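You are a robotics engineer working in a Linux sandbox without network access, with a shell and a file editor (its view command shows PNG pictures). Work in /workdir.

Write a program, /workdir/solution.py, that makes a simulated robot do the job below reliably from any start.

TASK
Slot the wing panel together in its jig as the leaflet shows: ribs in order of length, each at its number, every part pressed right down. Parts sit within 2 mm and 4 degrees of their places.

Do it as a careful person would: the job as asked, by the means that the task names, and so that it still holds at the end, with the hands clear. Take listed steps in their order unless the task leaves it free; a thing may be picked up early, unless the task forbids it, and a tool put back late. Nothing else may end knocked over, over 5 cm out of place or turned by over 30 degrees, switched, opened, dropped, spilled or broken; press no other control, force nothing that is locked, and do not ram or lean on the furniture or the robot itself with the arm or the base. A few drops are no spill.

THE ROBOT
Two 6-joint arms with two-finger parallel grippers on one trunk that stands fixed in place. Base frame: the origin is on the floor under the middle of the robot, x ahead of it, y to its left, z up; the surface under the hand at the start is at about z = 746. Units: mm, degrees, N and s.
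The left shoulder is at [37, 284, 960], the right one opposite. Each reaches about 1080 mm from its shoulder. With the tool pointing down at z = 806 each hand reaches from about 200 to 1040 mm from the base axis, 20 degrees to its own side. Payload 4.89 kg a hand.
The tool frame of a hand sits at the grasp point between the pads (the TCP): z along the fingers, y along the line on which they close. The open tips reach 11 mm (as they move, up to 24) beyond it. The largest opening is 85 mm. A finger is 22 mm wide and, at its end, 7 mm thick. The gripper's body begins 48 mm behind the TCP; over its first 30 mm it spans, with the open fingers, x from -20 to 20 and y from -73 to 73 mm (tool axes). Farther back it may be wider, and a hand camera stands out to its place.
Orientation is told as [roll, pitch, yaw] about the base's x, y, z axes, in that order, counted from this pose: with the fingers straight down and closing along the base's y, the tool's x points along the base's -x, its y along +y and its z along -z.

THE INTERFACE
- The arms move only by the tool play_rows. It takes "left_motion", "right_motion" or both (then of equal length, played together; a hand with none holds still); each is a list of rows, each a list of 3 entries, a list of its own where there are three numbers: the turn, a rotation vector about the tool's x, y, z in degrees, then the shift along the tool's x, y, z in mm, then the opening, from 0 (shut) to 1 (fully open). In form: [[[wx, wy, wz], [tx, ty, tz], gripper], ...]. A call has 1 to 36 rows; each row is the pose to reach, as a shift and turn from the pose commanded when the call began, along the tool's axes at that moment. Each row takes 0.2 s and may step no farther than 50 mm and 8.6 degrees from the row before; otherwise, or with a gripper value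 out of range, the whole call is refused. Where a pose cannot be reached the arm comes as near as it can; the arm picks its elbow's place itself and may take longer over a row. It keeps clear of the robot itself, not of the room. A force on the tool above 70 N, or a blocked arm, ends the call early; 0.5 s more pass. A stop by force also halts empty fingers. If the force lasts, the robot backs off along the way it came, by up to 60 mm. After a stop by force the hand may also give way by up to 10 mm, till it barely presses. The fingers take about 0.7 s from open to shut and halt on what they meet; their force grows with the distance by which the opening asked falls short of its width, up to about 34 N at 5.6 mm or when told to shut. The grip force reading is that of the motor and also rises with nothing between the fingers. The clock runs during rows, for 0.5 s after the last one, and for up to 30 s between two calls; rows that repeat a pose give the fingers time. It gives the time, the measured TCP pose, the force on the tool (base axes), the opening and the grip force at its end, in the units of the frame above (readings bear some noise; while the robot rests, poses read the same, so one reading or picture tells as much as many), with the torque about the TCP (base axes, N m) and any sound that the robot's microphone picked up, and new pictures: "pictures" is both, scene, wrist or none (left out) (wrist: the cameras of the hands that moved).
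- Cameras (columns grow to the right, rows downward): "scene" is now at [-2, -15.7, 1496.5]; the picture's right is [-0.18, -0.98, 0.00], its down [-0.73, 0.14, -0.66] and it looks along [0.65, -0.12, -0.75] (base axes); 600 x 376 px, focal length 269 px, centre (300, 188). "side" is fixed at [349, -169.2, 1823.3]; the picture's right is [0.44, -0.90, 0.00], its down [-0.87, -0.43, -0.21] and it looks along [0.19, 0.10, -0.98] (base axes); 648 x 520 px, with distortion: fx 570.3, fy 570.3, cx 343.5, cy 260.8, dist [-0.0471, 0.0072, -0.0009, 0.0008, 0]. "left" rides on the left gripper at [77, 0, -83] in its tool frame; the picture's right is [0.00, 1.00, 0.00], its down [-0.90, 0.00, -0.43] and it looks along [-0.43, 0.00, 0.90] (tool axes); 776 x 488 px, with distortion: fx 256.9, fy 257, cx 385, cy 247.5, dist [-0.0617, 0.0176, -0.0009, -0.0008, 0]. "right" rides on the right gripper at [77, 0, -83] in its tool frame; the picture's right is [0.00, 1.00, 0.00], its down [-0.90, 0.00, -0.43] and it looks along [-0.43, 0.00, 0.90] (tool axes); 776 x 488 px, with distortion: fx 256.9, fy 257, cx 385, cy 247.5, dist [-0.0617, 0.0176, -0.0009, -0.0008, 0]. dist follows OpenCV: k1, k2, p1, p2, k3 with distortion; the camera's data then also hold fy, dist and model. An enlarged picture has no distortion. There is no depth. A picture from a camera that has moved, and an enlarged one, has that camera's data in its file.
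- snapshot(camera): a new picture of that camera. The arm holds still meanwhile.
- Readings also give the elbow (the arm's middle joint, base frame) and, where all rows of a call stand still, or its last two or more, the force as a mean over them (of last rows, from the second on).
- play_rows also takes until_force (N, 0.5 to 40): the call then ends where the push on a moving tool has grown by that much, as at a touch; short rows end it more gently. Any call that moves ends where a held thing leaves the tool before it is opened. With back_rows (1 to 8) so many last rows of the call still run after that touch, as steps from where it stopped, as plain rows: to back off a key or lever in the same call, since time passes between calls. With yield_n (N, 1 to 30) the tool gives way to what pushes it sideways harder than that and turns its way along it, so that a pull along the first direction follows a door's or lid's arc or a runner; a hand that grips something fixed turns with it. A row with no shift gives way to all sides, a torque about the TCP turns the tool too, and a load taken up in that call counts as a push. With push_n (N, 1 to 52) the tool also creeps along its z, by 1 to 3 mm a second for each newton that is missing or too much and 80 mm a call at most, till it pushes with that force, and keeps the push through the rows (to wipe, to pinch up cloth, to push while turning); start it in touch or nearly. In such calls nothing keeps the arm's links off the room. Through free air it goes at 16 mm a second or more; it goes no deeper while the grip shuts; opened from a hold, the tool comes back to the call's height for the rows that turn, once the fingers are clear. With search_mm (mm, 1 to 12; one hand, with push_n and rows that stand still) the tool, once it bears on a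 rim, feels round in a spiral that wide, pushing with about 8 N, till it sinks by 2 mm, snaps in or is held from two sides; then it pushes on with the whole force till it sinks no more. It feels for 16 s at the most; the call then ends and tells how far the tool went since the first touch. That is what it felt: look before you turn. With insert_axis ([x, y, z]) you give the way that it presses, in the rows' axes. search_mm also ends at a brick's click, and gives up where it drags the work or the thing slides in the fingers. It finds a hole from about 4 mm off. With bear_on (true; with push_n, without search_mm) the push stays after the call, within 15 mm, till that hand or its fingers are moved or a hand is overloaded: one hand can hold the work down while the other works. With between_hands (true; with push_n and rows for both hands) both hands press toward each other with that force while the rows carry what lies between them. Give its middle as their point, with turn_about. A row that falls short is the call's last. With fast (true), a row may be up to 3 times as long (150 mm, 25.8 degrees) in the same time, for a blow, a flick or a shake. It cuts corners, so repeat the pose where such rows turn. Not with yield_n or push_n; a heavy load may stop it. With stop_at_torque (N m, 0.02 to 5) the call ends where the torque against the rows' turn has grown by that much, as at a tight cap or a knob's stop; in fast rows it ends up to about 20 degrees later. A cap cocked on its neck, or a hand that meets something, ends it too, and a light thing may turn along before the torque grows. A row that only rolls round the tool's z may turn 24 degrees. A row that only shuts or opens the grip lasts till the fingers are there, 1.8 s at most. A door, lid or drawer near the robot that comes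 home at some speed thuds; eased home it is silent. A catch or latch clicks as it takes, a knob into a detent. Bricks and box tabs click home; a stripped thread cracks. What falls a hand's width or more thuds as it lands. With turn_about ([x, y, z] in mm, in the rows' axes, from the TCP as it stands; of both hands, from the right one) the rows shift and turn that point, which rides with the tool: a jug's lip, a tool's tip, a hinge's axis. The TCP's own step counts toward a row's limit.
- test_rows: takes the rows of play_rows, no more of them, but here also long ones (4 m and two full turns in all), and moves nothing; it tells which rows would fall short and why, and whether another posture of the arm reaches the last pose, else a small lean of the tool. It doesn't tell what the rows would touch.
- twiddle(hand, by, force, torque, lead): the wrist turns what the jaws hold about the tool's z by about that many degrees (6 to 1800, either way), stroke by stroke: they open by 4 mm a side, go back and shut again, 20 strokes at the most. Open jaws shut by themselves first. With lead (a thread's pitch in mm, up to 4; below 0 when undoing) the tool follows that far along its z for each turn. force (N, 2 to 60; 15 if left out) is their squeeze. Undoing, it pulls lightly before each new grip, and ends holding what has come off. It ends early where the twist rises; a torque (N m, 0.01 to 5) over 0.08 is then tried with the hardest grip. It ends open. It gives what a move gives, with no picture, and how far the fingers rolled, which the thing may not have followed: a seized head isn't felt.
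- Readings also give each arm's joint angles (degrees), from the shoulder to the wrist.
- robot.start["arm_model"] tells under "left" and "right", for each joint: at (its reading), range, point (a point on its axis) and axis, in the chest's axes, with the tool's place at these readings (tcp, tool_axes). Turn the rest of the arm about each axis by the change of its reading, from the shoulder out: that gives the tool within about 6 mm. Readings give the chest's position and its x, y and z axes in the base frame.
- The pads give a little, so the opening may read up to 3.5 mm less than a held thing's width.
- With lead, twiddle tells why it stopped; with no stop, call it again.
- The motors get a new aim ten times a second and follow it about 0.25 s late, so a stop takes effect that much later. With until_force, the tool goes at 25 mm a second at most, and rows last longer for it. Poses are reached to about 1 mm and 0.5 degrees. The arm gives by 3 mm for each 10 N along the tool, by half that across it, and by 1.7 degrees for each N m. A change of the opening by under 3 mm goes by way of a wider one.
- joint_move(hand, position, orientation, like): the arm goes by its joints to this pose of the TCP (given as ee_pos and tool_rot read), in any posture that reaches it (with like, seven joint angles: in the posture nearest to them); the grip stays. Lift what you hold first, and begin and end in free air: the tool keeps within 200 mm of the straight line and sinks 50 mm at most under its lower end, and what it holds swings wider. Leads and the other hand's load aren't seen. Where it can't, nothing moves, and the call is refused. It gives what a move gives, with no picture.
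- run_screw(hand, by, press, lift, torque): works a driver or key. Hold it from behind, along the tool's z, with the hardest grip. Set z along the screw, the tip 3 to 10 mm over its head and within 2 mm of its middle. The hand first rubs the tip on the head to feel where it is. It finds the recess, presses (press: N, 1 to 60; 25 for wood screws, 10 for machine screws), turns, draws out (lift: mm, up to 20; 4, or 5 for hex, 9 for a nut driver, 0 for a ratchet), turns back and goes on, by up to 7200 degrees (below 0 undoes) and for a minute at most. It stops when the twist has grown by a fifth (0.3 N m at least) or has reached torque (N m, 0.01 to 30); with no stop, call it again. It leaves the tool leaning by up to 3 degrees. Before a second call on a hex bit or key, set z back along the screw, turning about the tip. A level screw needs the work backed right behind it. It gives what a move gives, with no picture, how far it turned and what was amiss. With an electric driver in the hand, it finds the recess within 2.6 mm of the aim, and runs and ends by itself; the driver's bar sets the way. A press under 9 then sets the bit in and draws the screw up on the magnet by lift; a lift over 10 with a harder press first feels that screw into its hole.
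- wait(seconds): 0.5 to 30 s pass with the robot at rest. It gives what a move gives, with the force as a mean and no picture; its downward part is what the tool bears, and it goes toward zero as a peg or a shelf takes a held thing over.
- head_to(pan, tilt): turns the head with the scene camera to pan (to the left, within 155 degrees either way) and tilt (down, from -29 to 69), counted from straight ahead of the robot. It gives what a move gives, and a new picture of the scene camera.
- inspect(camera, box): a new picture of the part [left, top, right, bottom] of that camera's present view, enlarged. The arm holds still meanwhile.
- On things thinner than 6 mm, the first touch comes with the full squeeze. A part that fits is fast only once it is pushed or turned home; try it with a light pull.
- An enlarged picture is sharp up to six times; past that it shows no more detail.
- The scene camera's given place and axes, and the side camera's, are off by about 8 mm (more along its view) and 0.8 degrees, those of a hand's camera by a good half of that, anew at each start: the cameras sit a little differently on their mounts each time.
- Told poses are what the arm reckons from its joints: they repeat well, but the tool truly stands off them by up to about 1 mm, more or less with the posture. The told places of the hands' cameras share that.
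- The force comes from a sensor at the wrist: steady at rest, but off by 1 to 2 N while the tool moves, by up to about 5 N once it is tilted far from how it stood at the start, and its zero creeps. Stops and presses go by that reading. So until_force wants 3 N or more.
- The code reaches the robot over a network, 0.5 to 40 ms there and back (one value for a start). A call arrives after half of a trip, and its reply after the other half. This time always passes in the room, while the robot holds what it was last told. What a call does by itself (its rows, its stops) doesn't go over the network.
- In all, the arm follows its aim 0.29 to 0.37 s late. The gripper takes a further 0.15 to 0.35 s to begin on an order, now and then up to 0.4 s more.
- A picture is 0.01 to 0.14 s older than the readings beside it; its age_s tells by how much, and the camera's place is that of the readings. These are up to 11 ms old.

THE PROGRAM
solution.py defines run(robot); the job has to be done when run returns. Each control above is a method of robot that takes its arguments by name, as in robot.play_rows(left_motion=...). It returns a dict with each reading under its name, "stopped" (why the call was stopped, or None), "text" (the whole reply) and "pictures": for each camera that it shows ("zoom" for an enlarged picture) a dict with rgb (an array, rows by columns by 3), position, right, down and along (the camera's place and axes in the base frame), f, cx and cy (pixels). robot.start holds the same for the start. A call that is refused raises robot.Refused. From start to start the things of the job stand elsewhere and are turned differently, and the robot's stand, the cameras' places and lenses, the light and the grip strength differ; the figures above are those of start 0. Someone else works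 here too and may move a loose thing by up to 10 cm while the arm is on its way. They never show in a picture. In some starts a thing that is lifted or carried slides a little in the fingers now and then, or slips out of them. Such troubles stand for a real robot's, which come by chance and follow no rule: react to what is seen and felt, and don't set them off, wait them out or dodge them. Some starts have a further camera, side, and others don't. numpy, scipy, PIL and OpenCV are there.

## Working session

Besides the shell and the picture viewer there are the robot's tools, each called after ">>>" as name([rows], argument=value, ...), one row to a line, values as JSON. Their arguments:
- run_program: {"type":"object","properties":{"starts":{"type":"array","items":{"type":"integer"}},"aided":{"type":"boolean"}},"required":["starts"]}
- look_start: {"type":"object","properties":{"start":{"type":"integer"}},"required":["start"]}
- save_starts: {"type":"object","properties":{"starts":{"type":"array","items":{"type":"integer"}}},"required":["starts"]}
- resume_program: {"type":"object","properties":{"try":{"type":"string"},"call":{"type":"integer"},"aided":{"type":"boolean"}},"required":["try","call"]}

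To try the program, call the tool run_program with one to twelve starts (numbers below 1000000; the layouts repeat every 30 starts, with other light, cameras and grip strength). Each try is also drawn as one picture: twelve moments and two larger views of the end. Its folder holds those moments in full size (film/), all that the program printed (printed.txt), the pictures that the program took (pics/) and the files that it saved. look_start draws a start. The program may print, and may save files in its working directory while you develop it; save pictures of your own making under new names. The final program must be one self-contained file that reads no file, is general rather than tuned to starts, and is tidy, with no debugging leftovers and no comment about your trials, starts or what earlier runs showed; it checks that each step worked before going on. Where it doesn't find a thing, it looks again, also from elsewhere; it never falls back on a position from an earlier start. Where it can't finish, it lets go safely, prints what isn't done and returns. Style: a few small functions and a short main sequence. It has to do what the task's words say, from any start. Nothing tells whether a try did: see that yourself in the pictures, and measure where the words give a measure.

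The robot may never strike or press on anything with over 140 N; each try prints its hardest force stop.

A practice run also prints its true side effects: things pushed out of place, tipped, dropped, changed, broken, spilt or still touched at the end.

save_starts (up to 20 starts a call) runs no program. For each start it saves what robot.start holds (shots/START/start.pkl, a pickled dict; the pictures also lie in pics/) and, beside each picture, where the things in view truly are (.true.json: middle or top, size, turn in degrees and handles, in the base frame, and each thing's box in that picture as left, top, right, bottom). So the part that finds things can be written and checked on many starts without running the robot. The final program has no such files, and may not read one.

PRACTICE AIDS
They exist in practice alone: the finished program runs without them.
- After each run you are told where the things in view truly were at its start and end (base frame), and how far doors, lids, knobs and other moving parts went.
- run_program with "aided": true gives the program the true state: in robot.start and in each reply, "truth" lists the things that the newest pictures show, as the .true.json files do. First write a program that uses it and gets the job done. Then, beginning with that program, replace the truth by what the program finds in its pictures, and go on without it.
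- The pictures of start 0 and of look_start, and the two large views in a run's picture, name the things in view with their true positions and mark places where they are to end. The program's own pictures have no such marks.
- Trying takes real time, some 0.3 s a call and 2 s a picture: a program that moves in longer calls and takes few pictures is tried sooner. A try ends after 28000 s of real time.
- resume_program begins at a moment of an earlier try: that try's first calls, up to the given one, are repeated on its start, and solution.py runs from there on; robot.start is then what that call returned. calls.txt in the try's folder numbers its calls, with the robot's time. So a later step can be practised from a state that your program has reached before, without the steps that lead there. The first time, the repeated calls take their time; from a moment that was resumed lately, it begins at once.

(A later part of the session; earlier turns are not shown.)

```bash
cd /workdir; cat > dev/cal0.py <<'EOF'
import pickle,numpy as np,cv2,sys
from scipy.spatial.transform import Rotation as Rot
from scipy.optimize import least_squares
from scipy.ndimage import gaussian_filter1d
np.set_printoptions(precision=2,suppress=True,linewidth=170)
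class View:
    def __init__(s,p):
        s.pic=p;s.rgb=p['rgb'];s.c=np.array(p['position'],float)
        R=np.array([p['right'],p['down'],p['along']]).T
        U,_,Vt=np.linalg.svd(R);s.R=U@Vt
        s.f=np.array([p['f'],p.get('fy',p['f'])]);s.o=np.array([p['cx'],p['cy']]);s.dist=np.array(p.get('dist',np.zeros(5)))
        s.L=np.log(s.rgb.astype('f').mean(2)+8)
    def pose(s,d):
        return s.c+s.R@d[:3], s.R@Rot.from_rotvec(d[3:6],degrees=True).as_matrix()
    def proj(s,X,d):
        c,R=s.pose(d);q=(X-c)@R;x=q[...,0]/q[...,2];y=q[...,1]/q[...,2]
        k1,k2,p1,p2,_=s.dist;r2=x*x+y*y;k=1+k1*r2+k2*r2*r2
        u=np.stack([x*k+2*p1*x*y+p2*(r2+2*x*x),y*k+p1*(r2+2*y*y)+2*p2*x*y],-1)*s.f+s.o
        u[(q[...,2]<5)|(r2>3.5)]=-99
        return u
def samples():
    S=[]
    for k in range(9):
        y=152-38*k
        for x in np.arange(8,171-9*k-6,6.):
            if abs(x-24)>7 and abs(x-70)>7: S.append((x,y,0,1,4,k))
    for j,(x,w) in enumerate([(-5,10),(24,4),(70,4)]):
        for k in range(1,7):
            for dy in (9,15,22,29): S.append((x,152-38*k-dy,1,0,w,9+j))
    a=np.arctan(9/38)
    for y in np.arange(-112,113,7.): S.append((144.5+y*9/38,y,np.cos(a),-np.sin(a),15.6,12))
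    return np.array(S)
S=samples()
def jigT(j):
    return j[:3],Rot.from_rotvec([j[4],j[5],j[3]] if len(j)>4 else [0,0,j[3]],degrees=True).as_matrix()
def measure(v,d,j,rng):
    o,R=jigT(j);t=np.arange(-rng-11,rng+11.01,.25)
    n=np.c_[S[:,2:4],np.zeros(len(S))];e=np.c_[-S[:,3],S[:,2],np.zeros(len(S))];p=np.c_[S[:,:2],np.zeros(len(S))]
    G=p[:,None,None]+n[:,None,None]*t[None,:,None,None]+e[:,None,None]*np.array([-2,-1,0,1,2.])[None,None,:,None]
    u=v.proj(G@R.T+o,d).astype('f')
    pr=cv2.remap(v.L,u.reshape(len(S),-1,2),None,cv2.INTER_CUBIC,borderValue=np.nan).reshape(u.shape[:3]).mean(2)
    r=gaussian_filter1d(pr,2.4,axis=1,order=2)*16
    bright=gaussian_filter1d(pr,4,axis=1)
    out=[]
    off=np.arange(-rng,rng+.01,.05)
    for i in range(len(S)):
        a=np.interp(off-S[i,4]/2,t,r[i]);b=np.interp(off+S[i,4]/2,t,r[i]);sc=np.sqrt(np.maximum(a,0)*np.maximum(b,0))
        if not np.isfinite(sc).all(): continue
        k=sc.argmax()
        if sc[k]<.02 or k in(0,len(off)-1) or np.interp(off[k],t,bright[i])<4.4 or np.ptp(bright[i][np.abs(t-off[k])<S[i,4]/2+2])>.35: continue
        X=(p[i]+n[i]*off[k])@R.T+o
        c,Rc=v.pose(d);out.append((i,*((X-c)@Rc/np.linalg.norm(X-c))))
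    return np.array(out).reshape(-1,4)
def resid(v,m,d,j):
    o,R=jigT(j);c,Rc=v.pose(d);ray=m[:,1:]@Rc.T@R;c=(c-o)@R
    X=c+ray*(-c[2]/ray[:,2])[:,None];s=S[m[:,0].astype(int)]
    return ((X[:,:2]-s[:,:2])*s[:,2:4]).sum(1)
def fit(V,j,d,sched=(12,8,4,2,1.5)):
    for rng in sched:
        M=[measure(v,d,j,rng) for v in V]
        f=lambda x:np.concatenate([resid(v,m,x[:6],x[6:]) for v,m in zip(V,M)]+[x[:3]*.02,x[3:6]*.2])
        x=least_squares(f,np.r_[d,j],loss='cauchy',f_scale=rng/8).x;d,j=x[:6],x[6:]
    return d,j,M
if __name__=='__main__':
  for run in sys.argv[1:]:
    P=pickle.load(open(run+'/P.pkl','rb'))
    for side in('right','left'):
        names=[k for k in P if k.startswith(side) and k[-1]!='z']
        V=[View(P[k]) for k in names]
        j0=np.r_[P['J']+[-92,-3,0],0]
        d,j,M=fit(V,j0,np.zeros(6))
        print(run,side,'d',d,'jig',j)
        for k,v,m in zip(names,V,M):
            r=resid(v,m,d,j)
            x=least_squares(lambda x:resid(v,m,d,x),np.r_[j,0,0],loss='cauchy',f_scale=.1).x
            print('  ',k,len(m),'rms %.2f'%np.std(r),'own %.3f'%np.median(abs(resid(v,m,d,x))),x-np.r_[j,0,0])
        for k in P:
            if k.startswith(side) and k[-1]=='z':
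                v=View(P[k]);m=measure(v,d,j,2);x=least_squares(lambda x:resid(v,m,d,x),np.r_[j,0,0],loss='cauchy',f_scale=.1).x
                print('  ',k,len(m),'own %.3f'%np.median(abs(resid(v,m,d,x))),x-np.r_[j,0,0])
        r=np.concatenate([resid(v,m,d,j) for v,m in zip(V,M)]);g=np.concatenate([S[m[:,0].astype(int),5] for m in M])
        print('  lines',np.array([np.median(r[g==k]) for k in range(13)]))
EOF
python3 dev/cal0.py runs/007_start2 runs/007_start7
```

```text
runs/007_start2 right d [-1.26  1.48 -9.51  0.23  0.3  -0.21] jig [589.51  19.26 752.19  -0.03]
   righty0 251 rms 0.23 own 0.108 [-0.23 -0.14 -0.05 -0.    0.11  0.19]
   righty1 235 rms 0.13 own 0.029 [ 0.19 -0.02  0.    0.03  0.03  0.07]
   righty2 246 rms 0.16 own 0.050 [ 0.05 -0.05  0.22 -0.01 -0.07 -0.  ]
   righty3 224 rms 0.15 own 0.020 [ 0.    0.01  0.02 -0.   -0.02  0.05]
   righty4 234 rms 0.16 own 0.028 [ 0.27 -0.02  0.06  0.03 -0.07 -0.01]
   rightt0 227 rms 0.18 own 0.112 [ 0.01 -0.21  0.29  0.1   0.05  0.24]
   rightt1 256 rms 0.22 own 0.070 [ 0.21 -0.03 -0.01  0.04  0.08  0.18]
   rightt2 245 rms 0.18 own 0.048 [-0.23 -0.01 -0.06  0.01 -0.05  0.07]
   rightt3 232 rms 0.23 own 0.085 [ 0.24 -0.1   0.6   0.04  0.11  0.32]
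   rightp0 216 rms 0.17 own 0.040 [ 0.03  0.12 -0.24  0.01  0.1  -0.  ]
   rightp1 223 rms 0.14 own 0.024 [-0.    0.    0.03 -0.01  0.01  0.02]
   rightp2 212 rms 0.14 own 0.021 [-0.   -0.04  0.04  0.03  0.01  0.05]
   rightp3 220 rms 0.17 own 0.065 [0.04 0.2  0.08 0.01 0.03 0.09]
   rightp4 253 rms 0.21 own 0.101 [-0.03 -0.18 -0.14  0.03  0.04  0.17]
   rightq 221 rms 0.20 own 0.072 [ 0.03  0.05  0.12 -0.02  0.09  0.09]
   rightshut 212 rms 0.15 own 0.067 [ 0.04  0.06  0.15  0.02  0.03 -0.  ]
   righty0z 169 own 0.062 [ 0.01  0.01 -0.02  0.02  0.34  0.24]
   righty1z 153 own 0.033 [-0.02  0.34 -0.13  0.    0.09  0.17]
  lines [-0.  -0.  -0.  -0.   0.   0.   0.  -0.   0.   0.   0.   0.  -0.3]
runs/007_start2 left d [ 1.62  2.29  3.12 -0.01 -0.18  0.16] jig [589.78  20.17 751.48  -0.01]
   lefty0 252 rms 0.19 own 0.025 [ 0.24 -0.02  0.05  0.01  0.02  0.04]
   lefty1 232 rms 0.17 own 0.046 [-0.05 -0.17 -0.19 -0.    0.11  0.07]
   lefty2 250 rms 0.20 own 0.068 [ 0.36  0.14  0.46 -0.03  0.03  0.16]
   lefty3 235 rms 0.18 own 0.051 [ 0.2   0.06  0.19 -0.02 -0.13  0.1 ]
   lefty4 235 rms 0.17 own 0.054 [ 0.01  0.    0.33  0.02 -0.14  0.19]
   leftt0 231 rms 0.17 own 0.063 [0.01 0.05 0.24 0.01 0.05 0.04]
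   leftt1 232 rms 0.21 own 0.067 [ 0.24 -0.02 -0.03  0.03  0.08  0.14]
   leftt2 246 rms 0.19 own 0.076 [ 0.   -0.16 -0.1  -0.02  0.05  0.12]
   leftt3 239 rms 0.20 own 0.062 [ 0.01 -0.17  0.22 -0.    0.06 -0.06]
   leftp0 211 rms 0.26 own 0.069 [0.11 0.02 0.27 0.01 0.07 0.02]
   leftp1 213 rms 0.18 own 0.031 [-0.04  0.01  0.09 -0.01  0.04  0.1 ]
   leftp2 189 rms 0.15 own 0.013 [-0.21 -0.01 -0.   -0.01  0.01 -0.  ]
   leftp3 218 rms 0.14 own 0.049 [-0.03 -0.02  0.21  0.03  0.06  0.1 ]
   leftp4 256 rms 0.19 own 0.091 [-0.05 -0.26  0.11  0.01  0.    0.22]
   leftq 219 rms 0.27 own 0.084 [ 0.41  0.1   0.2  -0.06 -0.12  0.27]
   leftshut 215 rms 0.23 own 0.027 [ 0.05  0.24 -0.1   0.01  0.05  0.  ]
   lefty0z 163 own 0.040 [0.45 0.09 0.35 0.   0.05 0.06]
   lefty1z 145 own 0.046 [-0.27  0.14 -0.31  0.    0.25  0.25]
  lines [ 0.02  0.01  0.   -0.   -0.   -0.01 -0.01 -0.01 -0.01  0.    0.    0.02 -0.2 ]
runs/007_start7 right d [ 2.5   0.39 -7.47  0.45 -0.31 -0.79] jig [640.34 -79.97 752.58   0.05]
   righty0 252 rms 0.17 own 0.059 [-0.03 -0.04  0.26  0.02  0.09  0.19]
   righty1 234 rms 0.18 own 0.064 [ 0.17 -0.02  0.03  0.07  0.02  0.19]
   righty2 248 rms 0.19 own 0.045 [-0.02  0.02  0.11  0.01 -0.09  0.07]
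   righty3 222 rms 0.17 own 0.025 [ 0.23 -0.    0.04  0.01 -0.1  -0.01]
   righty4 236 rms 0.20 own 0.066 [ 0.02  0.17 -0.02  0.04 -0.25 -0.03]
   rightt0 216 rms 0.15 own 0.069 [-0.03 -0.08  0.12  0.03  0.03  0.11]
   rightt1 256 rms 0.16 own 0.044 [ 0.1  -0.08  0.08  0.06  0.02  0.1 ]
   rightt2 243 rms 0.16 own 0.021 [-0.01 -0.02  0.    0.    0.01  0.02]
   rightt3 231 rms 0.18 own 0.085 [ 0.14  0.05  0.25 -0.05  0.07  0.11]
   rightp0 215 rms 0.17 own 0.073 [-0.18 -0.08 -0.18  0.03  0.04 -0.08]
   rightp1 222 rms 0.18 own 0.094 [-0.   -0.03  0.   -0.04  0.   -0.04]
   rightp2 214 rms 0.27 own 0.018 [-0.02  0.22 -0.    0.01  0.01  0.  ]
   rightp3 219 rms 0.18 own 0.058 [-0.05  0.01  0.29  0.03  0.09  0.08]
   rightp4 254 rms 0.22 own 0.104 [ 0.06 -0.31  0.17  0.06  0.09  0.27]
   rightq 221 rms 0.20 own 0.053 [ 0.02  0.03  0.   -0.01  0.01  0.03]
   rightshut 216 rms 0.17 own 0.031 [ 0.   -0.03 -0.02  0.01  0.1  -0.03]
   righty0z 165 own 0.010 [0.23 0.24 0.04 0.01 0.02 0.04]
   righty1z 151 own 0.050 [-0.04  0.39 -0.23  0.01  0.12  0.24]
  lines [ 0.  -0.  -0.  -0.  -0.   0.   0.   0.   0.   0.  -0.   0.  -0.3]
runs/007_start7 left d [-0.38  2.07 -7.61 -0.43  0.3   0.12] jig [639.15 -80.32 752.25  -0.02]
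   lefty0 247 rms 0.19 own 0.114 [ 0.19 -0.05  0.17  0.05  0.14  0.28]
   lefty1 228 rms 0.17 own 0.061 [-0.04  0.12 -0.27  0.    0.1   0.06]
   lefty2 240 rms 0.31 own 0.064 [ 0.3  -0.01  0.03 -0.   -0.19  0.11]
   lefty3 213 rms 0.18 own 0.090 [-0.01  0.04 -0.    0.01 -0.1   0.11]
   lefty4 228 rms 0.19 own 0.052 [-0.17  0.04 -0.12 -0.01 -0.18 -0.03]
   leftt0 217 rms 0.16 own 0.039 [-0.22 -0.01  0.07  0.   -0.01  0.09]
   leftt1 222 rms 0.18 own 0.055 [-0.09 -0.11  0.36  0.02  0.04  0.12]
   leftt2 240 rms 0.26 own 0.088 [-0.06  0.03 -0.29  0.01  0.    0.11]
   leftt3 227 rms 0.24 own 0.061 [ 0.45  0.06  0.27 -0.    0.05  0.03]
   leftp0 213 rms 0.16 own 0.009 [-0.25 -0.02  0.02  0.    0.    0.01]
   leftp1 199 rms 0.20 own 0.049 [-0.07 -0.18  0.07 -0.02 -0.01 -0.07]
   leftp2 183 rms 0.31 own 0.035 [-0.44  0.07 -0.21  0.    0.06  0.02]
   leftp3 218 rms 0.14 own 0.011 [0.24 0.24 0.06 0.   0.01 0.06]
   leftp4 218 rms 0.17 own 0.035 [ 0.06 -0.05  0.04  0.03  0.01  0.06]
   leftq 200 rms 0.17 own 0.054 [-0.03  0.09  0.13 -0.04 -0.11  0.11]
   leftshut 218 rms 0.30 own 0.055 [ 0.43 -0.04  0.28  0.01  0.01  0.  ]
   lefty0z 171 own 0.007 [0.49 0.24 0.04 0.   0.02 0.04]
   lefty1z 151 own 0.052 [-0.05  0.4  -0.32  0.02  0.17  0.19]
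  lines [-0.  -0.  -0.   0.   0.   0.  -0.  -0.  -0.   0.   0.   0.  -0.3]
```

```bash
cd /workdir; python3 - <<'EOF'
s=open('dev/cal0.py').read()
s=s.replace("s.o=np.array([p['cx'],p['cy']])","s.o=np.array([p['cx'],p['cy']])-.5")
s=s.replace("144.5+y*9/38","144.25+y*9/38")
s=s.replace("off=np.arange(-rng,rng+.01,.05)","off=np.arange(-rng,rng+.01,.25)")
s=s.replace("X=(p[i]+n[i]*off[k])@R.T+o","X=(p[i]+n[i]*(off[k]+.125*(sc[k+1]-sc[k-1])/(2*sc[k]-sc[k+1]-sc[k-1])))@R.T+o")
open('dev/cal0.py','w').write(s)
EOF
python3 dev/cal0.py runs/007_start2 | head -42
cat > dev/prof.py <<'EOF'
from cal0 import *
import sys
def plane(v,d,o,ex,ey,w,h,s,grid=10):
    a=np.arange(0,w,1/s);b=np.arange(h,0,-1/s)
    G=np.array(o,float)+a[None,:,None]*np.array(ex)+b[:,None,None]*np.array(ey)
    im=cv2.remap(v.rgb,v.proj(G,d).astype('f'),None,cv2.INTER_CUBIC)
    im=np.clip(im.astype('f')*1.4,0,255).astype('u1')
    for x in np.arange(0,w,grid):
        for y in np.arange(0,h+.1,grid/2): cv2.circle(im,(int(x*s),int((h-y)*s)),1,(0,0,255),-1)
    return im
EOF
```

```text
runs/007_start2 right d [-1.59  1.39 -9.46  0.31  0.28 -0.19] jig [589.56  19.25 752.21  -0.05]
   righty0 251 rms 0.17 own 0.054 [-0.23 -0.09 -0.07 -0.01  0.07  0.09]
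   righty1 235 rms 0.08 own 0.039 [ 0.12 -0.04  0.14  0.01  0.03  0.08]
   righty2 246 rms 0.12 own 0.029 [-0.08 -0.02  0.24 -0.01 -0.07  0.04]
   righty3 223 rms 0.06 own 0.040 [ 0.03  0.   -0.02  0.   -0.02  0.04]
   righty4 234 rms 0.15 own 0.028 [ 0.23 -0.03  0.08  0.03 -0.09 -0.04]
   rightt0 227 rms 0.14 own 0.084 [ 0.04 -0.11  0.17  0.05  0.01  0.16]
   rightt1 256 rms 0.12 own 0.032 [ 0.08  0.02 -0.09  0.01  0.05  0.04]
   rightt2 246 rms 0.15 own 0.064 [-0.22 -0.02  0.01 -0.   -0.01  0.03]
   rightt3 232 rms 0.18 own 0.048 [ 0.23 -0.06  0.3   0.03  0.06  0.08]
   rightp0 216 rms 0.10 own 0.036 [-0.03  0.07 -0.14  0.01  0.02  0.01]
   rightp1 223 rms 0.09 own 0.036 [-0.06 -0.05  0.08 -0.    0.03  0.02]
   rightp2 212 rms 0.07 own 0.028 [-0.01 -0.16  0.08  0.02  0.04  0.04]
   rightp3 220 rms 0.11 own 0.043 [0.07 0.06 0.03 0.02 0.05 0.05]
   rightp4 253 rms 0.17 own 0.095 [-0.03  0.03 -0.05  0.02  0.    0.08]
   rightq 222 rms 0.13 own 0.046 [0.13 0.09 0.19 0.01 0.03 0.11]
   rightshut 212 rms 0.10 own 0.033 [ 0.05  0.01  0.07  0.02  0.04 -0.01]
   righty0z 169 own 0.015 [-0.34 -0.08 -0.02 -0.01  0.07  0.14]
   righty1z 153 own 0.014 [ 0.14 -0.04 -0.03  0.01  0.    0.14]
  lines [ 0.02 -0.02  0.   -0.   -0.01 -0.02 -0.03 -0.01  0.04  0.04  0.02  0.05 -0.11]
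runs/007_start2 left d [ 1.43  2.34  3.1   0.1  -0.23  0.19] jig [589.85  20.2  751.62  -0.05]
   lefty0 252 rms 0.15 own 0.060 [ 0.14 -0.06  0.2   0.01  0.03  0.1 ]
   lefty1 233 rms 0.12 own 0.043 [-0.12 -0.17 -0.13  0.02  0.09  0.13]
   lefty2 250 rms 0.13 own 0.025 [ 0.16  0.16  0.33 -0.    0.01  0.16]
   lefty3 235 rms 0.11 own 0.039 [ 0.12  0.04  0.14  0.01 -0.08  0.09]
   lefty4 235 rms 0.13 own 0.028 [-0.01 -0.03  0.3   0.03 -0.09  0.12]
   leftt0 231 rms 0.12 own 0.050 [-0.    0.12  0.14 -0.   -0.02  0.05]
   leftt1 232 rms 0.14 own 0.034 [ 0.15  0.02 -0.09  0.02  0.04  0.06]
   leftt2 246 rms 0.14 own 0.053 [-0.04 -0.16 -0.02 -0.03 -0.01  0.07]
   leftt3 239 rms 0.13 own 0.046 [ 0.01 -0.13  0.21 -0.    0.03  0.08]
   leftp0 210 rms 0.12 own 0.036 [ 0.15  0.08  0.07 -0.02  0.02  0.04]
   leftp1 214 rms 0.18 own 0.034 [-0.16  0.05  0.03 -0.01 -0.    0.07]
   leftp2 189 rms 0.09 own 0.024 [ 0.02 -0.16  0.1   0.02  0.02  0.07]
   leftp3 218 rms 0.09 own 0.028 [0.04 0.01 0.04 0.03 0.01 0.06]
   leftp4 256 rms 0.13 own 0.085 [-0.15 -0.14  0.    0.01 -0.02  0.02]
   leftq 219 rms 0.16 own 0.037 [ 0.29  0.06  0.11 -0.01 -0.05  0.15]
   leftshut 216 rms 0.21 own 0.028 [ 0.07  0.18 -0.15  0.    0.05  0.06]
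   lefty0z 163 own 0.021 [ 0.13 -0.08  0.19 -0.    0.08  0.19]
   lefty1z 145 own 0.013 [-0.1  -0.18 -0.28  0.02  0.07  0.18]
  lines [ 0.01 -0.01  0.02  0.03  0.01  0.01 -0.04 -0.06 -0.1   0.02  0.04  0.07 -0.07]
```

```bash
cd /workdir/dev; cat > p1.py <<'EOF'
from prof import *
P=pickle.load(open('../runs/006_start2/P.pkl','rb'))
d=np.array([-1.59,1.39,-9.46,0.31,0.28,-0.19])
a=plane(View(P['rib_side1']),d,[580,245-.7,747.2],[1,0,0],[0,1e-9,1],150,35,10)
b=plane(View(P['rib_side1']),d,[580,272-.7,747.2],[1,0,0],[0,1e-9,1],150,35,10)
rows=[a,b]
for k,x in ((0,540),(2,730)):
    rows.append(plane(View(P[f'spar_side{k}']),d,[x,-210-.7,747.2],[1,0,0],[0,0,1],150,30,10))
cv2.imwrite('../pics/r.png',np.vstack(rows)[...,::-1])
rows=[]
for y in (-241,-272):
  for k,x in ((0,540),(2,730)):
    rows.append(plane(View(P[f'spar_side{k}']),d,[x,y-.7,747.2],[1,0,0],[0,0,1],150,30,10))
cv2.imwrite('../pics/r2.png',np.vstack(rows)[...,::-1])
EOF
python3 p1.py
```

```text
(no output)
```

View /workdir/pics/r.png

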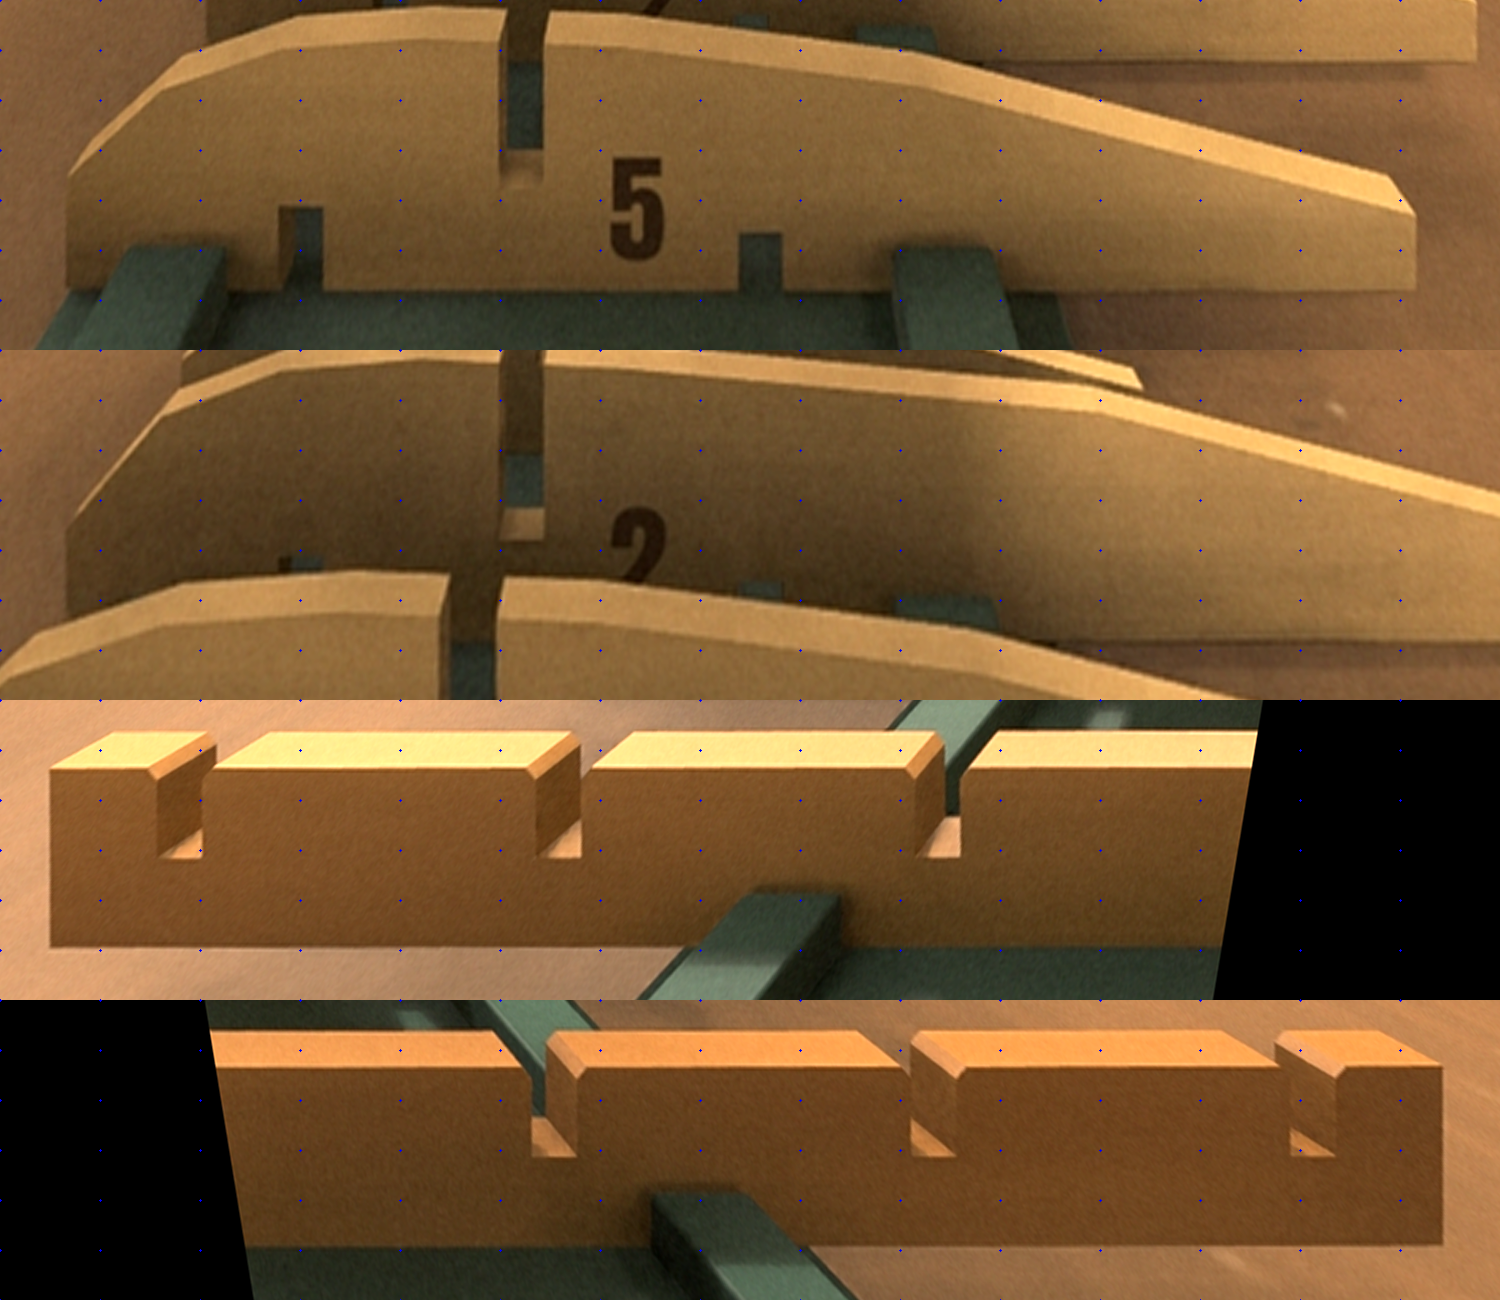

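View /workdir/pics/r2.png

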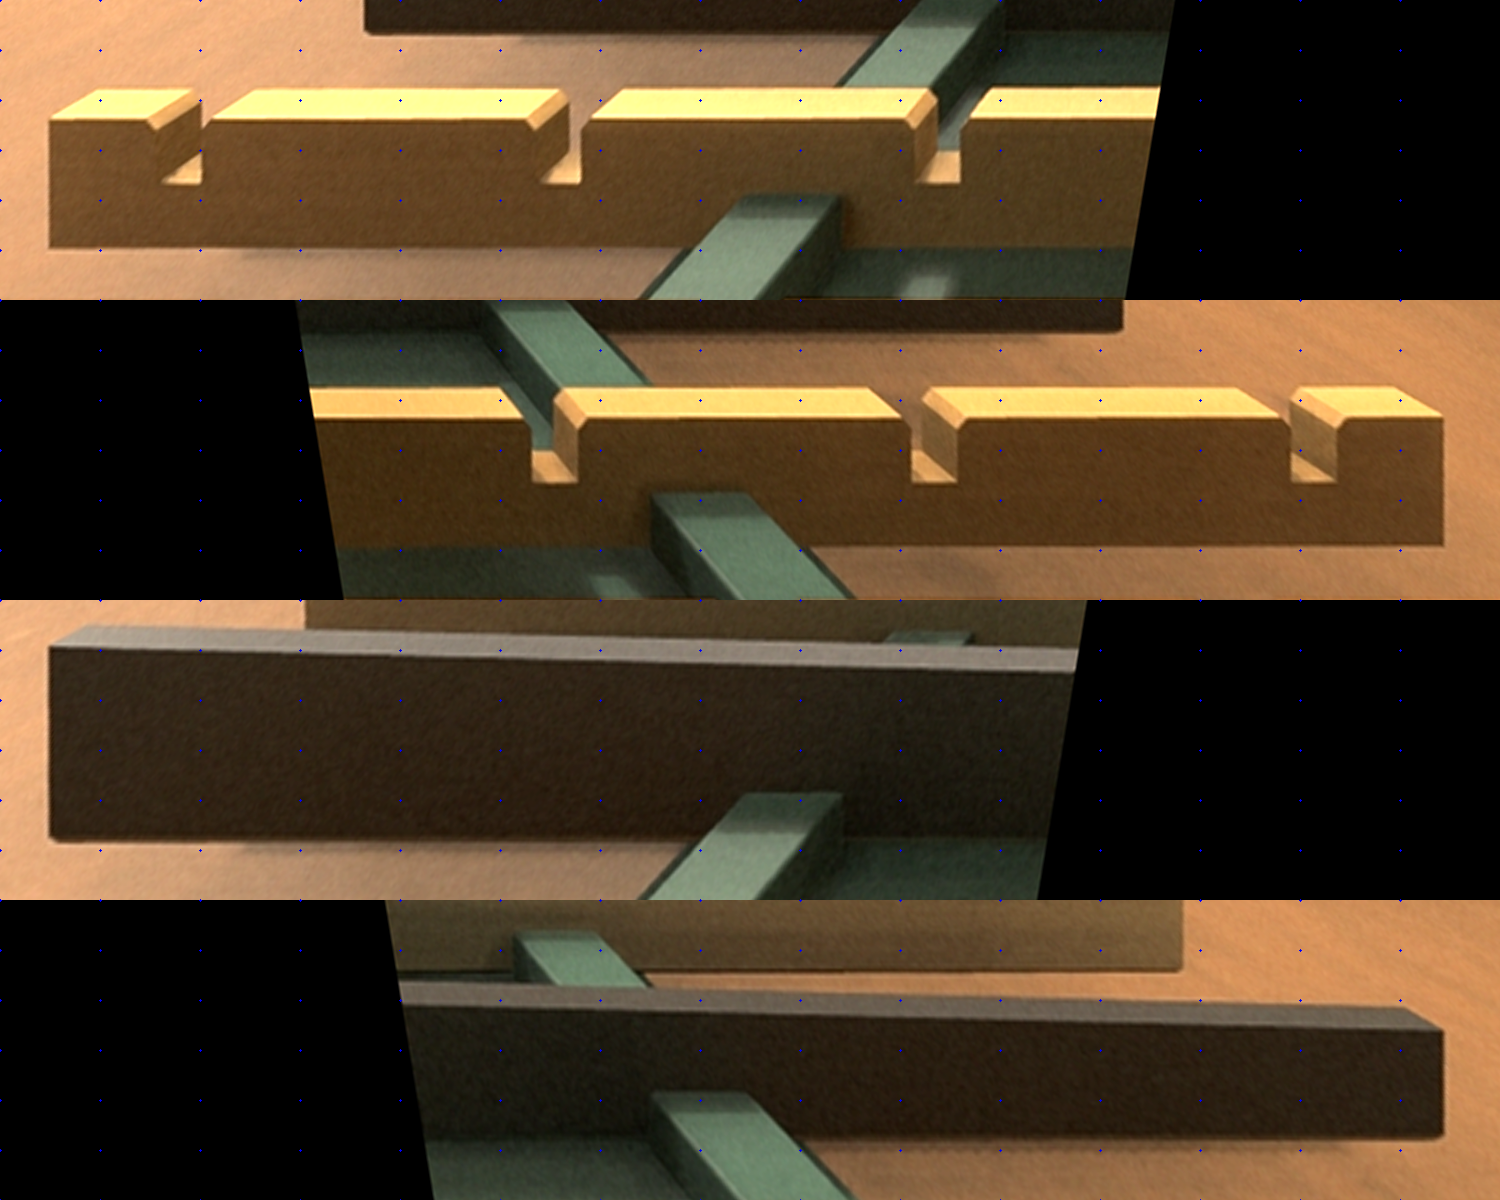

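```bash
cd /workdir
mkdir -p src; cat > src/a_geom.py <<'EOF'
"""Slots the wing panel together in its jig.

Both hand cameras are calibrated on the plan that is printed on the jig, and all work is then
done in the jig's frame: x along the ribs from their noses, y towards rib 1, z up from the
board. Units are mm, degrees and N.
"""
import cv2
import numpy as np
from numpy.linalg import inv, norm
from scipy.ndimage import gaussian_filter1d
from scipy.optimize import least_squares
from scipy.spatial.transform import Rotation


class Trouble(Exception):
    """A step did not work."""


# ---------------------------------------------------------------- frames

def frame(shift=(0, 0, 0), turn=(0, 0, 0)):
    """The pose with this shift and this rotation vector."""
    pose = np.eye(4)
    pose[:3, :3] = Rotation.from_rotvec(turn, degrees=True).as_matrix()
    pose[:3, 3] = shift
    return pose


def flat(x=0, y=0, z=0, yaw=0):
    return frame((x, y, z), (0, 0, yaw))


def turn_of(pose):
    return Rotation.from_matrix(pose[:3, :3]).as_rotvec(degrees=True)


def yaw_of(pose):
    return np.degrees(np.arctan2(pose[1, 0], pose[0, 0]))


def carry(pose, points):
    return np.asarray(points, float) @ pose[:3, :3].T + pose[:3, 3]


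def unit(vectors):
    return vectors / (norm(vectors, axis=-1, keepdims=True) + 1e-12)


DOWN = frame(turn=(0, 180, 0))


def tool(x, y, z, yaw=0, pitch=0, roll=0):
    """A hand's pose, with the angles counted from fingers straight down."""
    return flat(x, y, z, yaw) @ frame(turn=(0, pitch, 0)) @ frame(turn=(roll, 0, 0)) @ DOWN


EOF
cat > src/b_kit.py <<'EOF'
# ---------------------------------------------------------------- the kit

STATIONS = 152.0 - 38 * np.arange(9)
SWEEP = np.degrees(np.arctan2(9, 38))
TABLE = -12.0
TIP = 24.0


class Solid:
    """An outline in the x-z plane, given a thickness along y and perhaps skewed ends."""

    def __init__(self, outline, width, skew=0.0):
        self.outline, self.width, self.skew = np.array(outline, float), width, skew
        self.low, self.high = self.outline.min(0), self.outline.max(0)
        self.mask = np.zeros((np.ceil((self.high - self.low)[::-1] * 4) + 3).astype(int), np.uint8)
        cv2.fillPoly(self.mask, [np.round((self.outline - self.low) * 4 + 1).astype(np.int32)], 1)
        self.mask = cv2.erode(self.mask, np.ones((3, 3)))

    def hides(self, pose, points, eye):
        """Which points this solid, standing at pose, hides from the eye."""
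        points, eye = carry(inv(pose), points), carry(inv(pose), eye)
        ray = eye - points
        faces = np.array([[-1], [1]]) * (self.width / 2 - .05)
        span = np.clip((faces - points[:, 1]) / (ray[:, 1] + 1e-9), 0, 1)
        share = span[0] + (span[1] - span[0]) * np.linspace(0, 1, 25)[:, None]
        probe = points + share[..., None] * ray
        col = (probe[..., 0] - self.skew * probe[..., 1] - self.low[0]) * 4 + 1.5
        row = (probe[..., 2] - self.low[1]) * 4 + 1.5
        inside = self.mask[np.clip(row, 0, len(self.mask) - 1).astype(int),
                           np.clip(col, 0, self.mask.shape[1] - 1).astype(int)]
        return inside.any(0) & (span[0] != span[1])


class Part(Solid):
    """A piece of the kit, with its place in the jig and sample points along its edges."""

    def __init__(self, name, outline, width, place, symmetric=False, skew=0.0, bevel=0.0, grip_x=0.0):
        super().__init__(outline, width, skew)
        self.name, self.place, self.symmetric, self.grip_x = name, place, symmetric, grip_x
        self.length, self.height = self.high - self.low
        self.pose = None
        self.done = False
        corners = np.insert(self.outline, 1, 0, axis=1)
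        sides = np.roll(corners, -1, 0) - corners
        outward = unit(np.cross([0, 1, 0], sides))
        corners[:, 2] = np.maximum(corners[:, 2], bevel)
        sides = np.roll(corners, -1, 0) - corners
        half = np.array([skew, 1, 0]) * width / 2
        edges = [(c + s * half, d, n, (0, s, 0)) for c, d, n in zip(corners, sides, outward)
                 for s in (-1, 1) if norm(d) > 3]
        edges += [(c - half, 2 * half, n, m) for c, n, m in zip(corners, outward, np.roll(outward, 1, 0))
                  if n @ m < .9]
        rows = []
        for start, run, one, other in edges:
            count = int(max(2, norm(run) / (5 if norm(run) > 20 else 2.5)))
            rows += [(start + run * (k + .5) / count, unit(run), one, other) for k in range(count)]
        self.points, self.tangents, *self.normals = np.array(rows).transpose(1, 0, 2)

    def top(self, x):
        """The height of the upper edge near x."""
        cols = np.clip((x + np.arange(-6, 7, 6) - self.low[0]) * 4, 2, self.mask.shape[1] - 4).astype(int)
        return np.nonzero(self.mask[:, cols])[0].max() / 4


def notched_spar(name, height, x):
    notch = [(2.2 + 1, height), (2.2, height - 1), (2.2, height / 2)]
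    notch += [(-a, b) for a, b in notch[::-1]]
    top = [(y + a, b) for y in STATIONS for a, b in notch]
    return Part(name, [(-165, 0), (165, 0), (165, height), *top, (-165, height)], 4, flat(x, 0, 0, 90), True)


def rib(number):
    length, height = 180 - 9 * number, 31 - number
    nose, tail = -45.4, length - 45.4
    under = [(x + a, b) for x, depth in ((-22, 9.2), (24, 6.7))
             for a, b in ((-2.2, 0), (-2.2, depth), (2.2, depth), (2.2, 0))]
    outline = [(nose, 0), *under, (tail, 0), (tail, 8.5), (.74 * length - 62, .82 * height),
               (8, .98 * height), (2.2, .985 * height), (2.2, 11), (-2.2, 11), (-2.2, .993 * height),
               (-9.5, height), (-23.5, .96 * height), (-36, .8 * height), (nose, .46 * height)]
    return Part(f"rib {number}", outline, 4, flat(46, STATIONS[number - 1]), bevel=1)


def box(length, height):
    return [(-length / 2, 0), (length / 2, 0), (length / 2, height), (-length / 2, height)]


def kit():
    """The parts in the leaflet's order."""
    return [notched_spar("main spar", 18, 24), notched_spar("rear spar", 13, 70),
            Part("leading edge", box(330, 12), 10, flat(-5, 0, 0, 90), True),
            Part("trailing edge", box(339.1, 8), 16, flat(144.2, 0, 0, 90 - SWEEP), True, skew=-9 / 38),
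            *(rib(number) for number in range(1, 10)),
            Part("top spar", [(-165, 0), (165, 0), (165, 20.3), (-165, 11.8)], 4, flat(46, 0, 11, 90),
                 bevel=.8, grip_x=19)]


def printed_plan():
    """Points between the plan's double lines: x, y, the direction across, the lines' distance."""
    rows = [(x, y, 0, 1, 4) for k, y in enumerate(STATIONS) for x in np.arange(8, 165 - 9 * k, 6)
            if min(abs(x - 24), abs(x - 70)) > 7]
    rows += [(x, y - along, 1, 0, gap) for x, gap in ((-5, 10), (24, 4), (70, 4))
             for y in STATIONS[1:7] for along in (9, 15, 22, 29)]
    across = unit(np.array([38, -9]))
    rows += [(144.2 + y * 9 / 38, y, *across, 15.6) for y in np.arange(-112, 113, 7)]
    return np.array(rows)


PLAN = printed_plan()


EOF
cat > src/c_view.py <<'EOF'
# ---------------------------------------------------------------- pictures and the jig

class View:
    """A picture with its camera's pose."""

    def __init__(self, picture):
        self.told = np.eye(4)
        axes = np.transpose([picture["right"], picture["down"], picture["along"]])
        self.told[:3, :3] = Rotation.from_matrix(axes).as_matrix()
        self.told[:3, 3] = picture["position"]
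        self.pose = self.told
        self.focal = np.array([picture["f"], picture.get("fy", picture["f"])])
        self.centre = np.array([picture["cx"], picture["cy"]]) - .5
        self.dist = picture.get("dist", np.zeros(5))
        self.image = np.log(picture["rgb"].astype(np.float32) + 12)
        self.blinds = []

    @property
    def eye(self):
        return self.pose[:3, 3]

    def pixels(self, points):
        local = carry(inv(self.pose), points)
        depth = np.maximum(local[..., 2], 1e-3)
        x, y = local[..., 0] / depth, local[..., 1] / depth
        k1, k2, p1, p2 = self.dist[:4]
        r2 = np.minimum(x * x + y * y, 5)
        radial = 1 + k1 * r2 + k2 * r2 * r2
        bent = np.stack([x * radial + 2 * p1 * x * y + p2 * (r2 + 2 * x * x),
                         y * radial + 2 * p2 * x * y + p1 * (r2 + 2 * y * y)], -1)
        return np.clip(bent * self.focal + self.centre, -9e3, 9e3)

    def read(self, pixels):
        """Log colours at these pixels; NaN outside the picture."""
        grid = pixels.astype(np.float32).reshape(len(pixels), -1, 2)
        values = cv2.remap(self.image, grid, None, cv2.INTER_LINEAR, borderValue=(np.nan,) * 3)
        return values.reshape(*pixels.shape[:-1], 3)

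    def colours(self, points):
        return self.read(self.pixels(points))


def plane(xs, ys, z):
    return np.stack(np.broadcast_arrays(xs[:, None], ys[None, :], z), -1)


def peak(values, index):
    """The offset of a sampled peak from its index."""
    before, at, after = values[index - 1:index + 2]
    return (after - before) / (2 * (2 * at - before - after) + 1e-9)


def spot_board(view, z):
    """The score and rough pose of the white board with its two fences, near the height z."""
    cell, centre = 5.0, np.array([88, 0, 0])
    xs, ys = np.arange(150, 1250, cell), np.arange(-900, 900, cell)
    blue = view.colours(plane(xs, ys, z))[..., 2]
    blue = np.nan_to_num(blue, nan=np.nanmedian(blue))
    span = np.arange(-48, 49) * cell
    best = (0, None)
    for yaw in np.arange(-40, 41, 2):
        x, y, _ = np.moveaxis(carry(flat(yaw=-yaw), plane(span, span, 0)) + centre, -1, 0)
        board = (abs(x - 88) < 127) & (abs(y) < 185)
        fence = (abs(abs(y) - 171) < 6) & (x > -20) & (x < np.where(y > 0, 205, 122))
        rim = (abs(x - 88) < 152) & (abs(y) < 207)
        wanted = np.where(board & ~fence, 1 / (board & ~fence).sum(), 0)
        wanted -= np.where(rim & (wanted == 0), 1 / (rim & (wanted == 0)).sum(), 0)
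        score = cv2.matchTemplate(blue, wanted.astype(np.float32), cv2.TM_CCORR)
        row, col = np.unravel_index(score.argmax(), score.shape)
        if score[row, col] > best[0]:
            best = score[row, col], flat(xs[row + 48], ys[col + 48], z, yaw) @ flat(*-centre)
    return best


def plan_rays(view, reach):
    """Finds the printed double lines near where they should be: their numbers and rays."""
    across = np.arange(-reach - 11, reach + 11.1, .25)
    shifts = np.arange(-reach, reach + .1, .25)
    middle, normal = np.insert(PLAN[:, :2], 2, 0, 1), np.insert(PLAN[:, 2:4], 2, 0, 1)
    grid = (middle[:, None, None] + normal[:, None, None] * across[:, None, None]
            + np.cross(normal, [0, 0, 1])[:, None, None] * np.arange(-2, 3)[:, None])
    grey = view.colours(grid).mean((2, 3))
    lines = np.maximum(gaussian_filter1d(grey, 2.4, order=2) * 16, 0)
    paper = gaussian_filter1d(grey, 4)
    numbers, found = [], []
    for i, gap in enumerate(PLAN[:, 4]):
        pair = np.sqrt(np.interp(shifts - gap / 2, across, lines[i]) * np.interp(shifts + gap / 2, across, lines[i]))
        k = pair.argmax()
        around = paper[i, abs(across - shifts[k]) < gap / 2 + 2]
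        if 0 < k < len(shifts) - 1 and pair[k] > .015 and around.min() > 4.2 and np.ptp(around) < .35:
            numbers.append(i)
            found.append(middle[i] + normal[i] * (shifts[k] + peak(pair, k) / 4))
    return np.array(numbers, int), carry(inv(view.pose), np.reshape(found, (-1, 3)))


def plan_misses(camera, numbers, rays):
    rays = rays @ camera[:3, :3].T
    hits = camera[:2, 3] - rays[:, :2] * (camera[2, 3] / rays[:, 2:])
    return ((hits - PLAN[numbers, :2]) * PLAN[numbers, 2:4]).sum(1)


def fit_plan(views, jig, mount):
    """Fits the jig's pose and the camera's error on its mount to the plan in these views."""
    def poses(v):
        return jig @ flat(*v[:4]), frame(v[4:7], v[7:])

    def misses(v):
        board, error = poses(v)
        return np.concatenate([plan_misses(inv(board) @ view.told @ error, *found)
                               for view, found in zip(views, seen)])

    values = np.r_[0, 0, 0, 0, mount[:3, 3], turn_of(mount)]
    for reach in (13, 9, 4, 2, 1.5):
        for view in views:
            view.pose = inv(poses(values)[0]) @ view.told @ poses(values)[1]
        seen = [plan_rays(view, reach) for view in views]
        values = least_squares(lambda v: np.r_[misses(v), v[4:7] * .02, v[7:] * .2, v[:4] * .002], values,
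                               loss="cauchy", f_scale=reach / 8).x
    return *poses(values), np.sum(abs(misses(values)) < .4) / len(views) / len(PLAN)


EOF
cat > dev/build.sh <<'EOF'
#!/bin/bash
# build.sh [extra files]: concatenates src into solution.py (lib.py is the same, for offline use)
cd /workdir; cat src/[a-y]_*.py > dev/lib.py; cat dev/lib.py "$@" > solution.py
EOF
chmod +x dev/build.sh; cat src/[a-y]_*.py > dev/lib.py; cd dev; cat > t1.py <<'EOF'
from lib import *
import pickle,json,time
np.set_printoptions(precision=2,suppress=True,linewidth=170)
for i in range(30):
    s=pickle.load(open(f'../shots/{i}/start.pkl','rb'))
    m=[t for t in json.load(open(f'../shots/{i}/pics/000_scene.true.json'))['things']+json.load(open(f'../shots/{i}/pics/000_right.true.json'))['things'] if t['name']=='main spar'][0]['centre']
    J=np.array([m[0]-120,m[1]+232,752])
    o=f'{i}'
    for c in ['scene','right','left']:
        t=time.time();v=View(s['pictures'][c]);sc,p=spot_board(v,755)
        o+=f' | {c} {sc:.2f} {(p[:3,3]-J)[:2].round()} {yaw_of(p):.0f}'
        if c!='scene' and abs(p[:3,3]-J).max()<30:
            j,mo,q=fit_plan([v],p,np.eye(4)); o+=f' q {q:.2f} {(j[:3,3]-J).round()}'
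    print(o,'%.1f'%(time.time()-t))
EOF
python3 t1.py; python3 -c "import cv2;print(cv2.__version__)"
```

```text
0 | scene 1.02 [-8.  5.] 0 | right 0.93 [-3.  5.] 0 q 0.72 [2. 3. 1.] | left 0.93 [2. 0.] 0 q 0.67 [ 3. -6.  0.] 0.2
1 | scene 0.89 [2. 0.] 0 | right 0.91 [2. 0.] 0 q 0.73 [4. 3. 6.] | left 0.83 [-3.  5.] 0 q 0.03 [ 0.  5. -2.] 0.2
2 | scene 0.96 [7. 2.] 2 | right 0.96 [  2. -10.] 0 q 0.91 [ 3.  1. -9.] | left 0.93 [-3.  0.] 0 q 0.39 [ 0. -0.  3.] 0.2
3 | scene 0.95 [2. 0.] 0 | right 0.86 [ 2. 10.] 0 q 0.48 [3. 1. 7.] | left 0.91 [2. 0.] 0 q 0.52 [ 2. -4. -7.] 0.2
4 | scene 0.86 [-18.   5.] 0 | right 0.88 [2. 5.] 0 q 0.27 [3. 6. 6.] | left 0.87 [ 2. -5.] 0 q 0.44 [ 4. -1.  3.] 0.2
5 | scene 1.09 [  7. -20.] 0 | right 0.97 [7. 0.] 0 q 0.76 [ 6.  4. -4.] | left 0.91 [-3.  5.] 0 q 0.60 [-1. -0. -1.] 0.2
6 | scene 0.95 [7. 5.] 0 | right 0.96 [-3.  0.] 0 q 0.85 [-1. -2.  3.] | left 0.96 [-8.  5.] 0 q 0.76 [-6.  1.  2.] 0.2
7 | scene 0.89 [ 2. 25.] 0 | right 0.92 [7. 3.] -2 q 0.88 [ 5. -2. -6.] | left 0.77 [289.  56.] 30 0.1
8 | scene 0.94 [-3.  5.] 0 | right 0.92 [2. 0.] 0 q 0.97 [ 1. -3.  2.] | left 0.99 [-3. 10.] 0 q 0.70 [ 3.  3. -6.] 0.2
9 | scene 1.02 [ 22. -15.] 0 | right 0.92 [-8.  0.] 0 q 0.71 [-6.  2.  2.] | left 0.95 [-3.  5.] 0 q 0.16 [-14.  -5.  -5.] 0.2
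10 | scene 0.92 [2. 0.] 0 | right 0.82 [-8. 10.] 0 q 0.79 [-4.  3.  9.] | left 0.90 [-3. -5.] 0 q 0.68 [-4. -2.  3.] 0.2
11 | scene 1.06 [ -8. -10.] 0 | right 0.93 [-3. -5.] 0 q 0.85 [ 1. -4. -1.] | left 0.97 [ 2. -2.] -2 q 0.65 [ 1. -4.  0.] 0.2
12 | scene 1.01 [-23.   0.] 0 | right 0.99 [ 7. -5.] 0 q 0.70 [ 3. -1. -1.] | left 0.94 [2. 5.] 0 q 0.14 [ 6.  2. -9.] 0.2
13 | scene 0.92 [  7. -12.] -2 | right 0.86 [-3.  0.] 0 q 0.45 [-0.  2. -3.] | left 0.93 [-3. 18.] -2 q 0.50 [ 2.  6. -3.] 0.2
14 | scene 0.93 [12. -7.] -2 | right 0.97 [ 2. -5.] 0 q 0.55 [ 0. -3. -0.] | left 0.98 [ 12. -10.] 0 q 0.71 [ 4. -2.  7.] 0.2
15 | scene 0.94 [17. -5.] 0 | right 0.84 [-3.  0.] 0 q 0.94 [-5.  1.  4.] | left 0.98 [-3.  5.] 0 q 0.84 [-2.  2. -3.] 0.2
16 | scene 0.97 [-13.  20.] 0 | right 0.95 [-3. -5.] 0 q 0.96 [-2. -2.  0.] | left 1.05 [-3. -5.] 0 q 0.48 [-1. -4.  3.] 0.2
17 | scene 0.97 [-13. -15.] 0 | right 0.88 [2. 0.] 0 q 0.52 [ 3.  3. -4.] | left 0.85 [-3. -5.] 0 q 0.30 [-3. -4.  1.] 0.2
18 | scene 0.91 [2. 8.] -2 | right 0.79 [-3.  0.] 0 q 0.87 [-4.  1. -0.] | left 0.87 [-3.  5.] 0 q 0.85 [-2.  4. -2.] 0.2
19 | scene 0.99 [-8. -5.] 0 | right 0.91 [ -3. -15.] 0 q 0.43 [-2.  3. -2.] | left 0.85 [ 2. -5.] 0 q 0.38 [ 2. -2.  9.] 0.2
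20 | scene 0.99 [7. 3.] -2 | right 0.91 [2. 3.] -2 q 0.86 [3. 1. 4.] | left 0.88 [-3. -5.] 0 q 0.06 [-7. -4.  6.] 0.2
21 | scene 0.95 [7. 0.] 0 | right 0.87 [-3.  5.] 0 q 0.09 [1. 2. 8.] | left 0.65 [12. 25.] 0 q 0.17 [-7. 27. -5.] 0.2
22 | scene 0.87 [ -3. -15.] 0 | right 0.88 [-3.  0.] 0 q 0.57 [-1.  1. -4.] | left 0.83 [2. 0.] 0 q 0.11 [-3.  3. -7.] 0.2
23 | scene 1.01 [-3.  5.] 0 | right 0.94 [  2. -15.] 0 q 0.33 [ 1. -9. -3.] | left 1.06 [-3. 10.] 0 q 0.08 [ -1.  27. -21.] 0.2
24 | scene 0.93 [-38.  -2.] -2 | right 0.81 [-8.  0.] 0 q 0.94 [-7.  2.  0.] | left 0.91 [-8.  5.] 0 q 0.46 [ 9. -2. -6.] 0.2
25 | scene 0.91 [-28.   5.] 0 | right 0.86 [-8. 10.] 0 q 0.16 [-6. 14. 13.] | left 1.03 [-3.  5.] 0 q 0.24 [-4.  0.  1.] 0.2
26 | scene 1.06 [  2. -20.] 0 | right 0.88 [-3. -5.] 0 q 0.34 [-1.  0. -2.] | left 0.92 [-3. 25.] 0 q 0.23 [ 9. 25. -0.] 0.2
27 | scene 1.18 [-8. 15.] 0 | right 0.99 [-3.  0.] 0 q 0.75 [-5.  2.  4.] | left 1.04 [2. 5.] 0 q 0.40 [ 2.  1. -4.] 0.2
28 | scene 1.02 [-3. 10.] 0 | right 0.96 [  2. -10.] 0 q 0.83 [-1. -5. -5.] | left 0.87 [2. 0.] 0 q 0.34 [  4.   8. -10.] 0.2
29 | scene 0.93 [ -8. -13.] 2 | right 0.88 [ -8. -15.] 0 q 0.91 [-1. -1. -3.] | left 0.85 [2. 5.] 0 q 0.19 [ 2.  1. -3.] 0.2
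4.12.0
```

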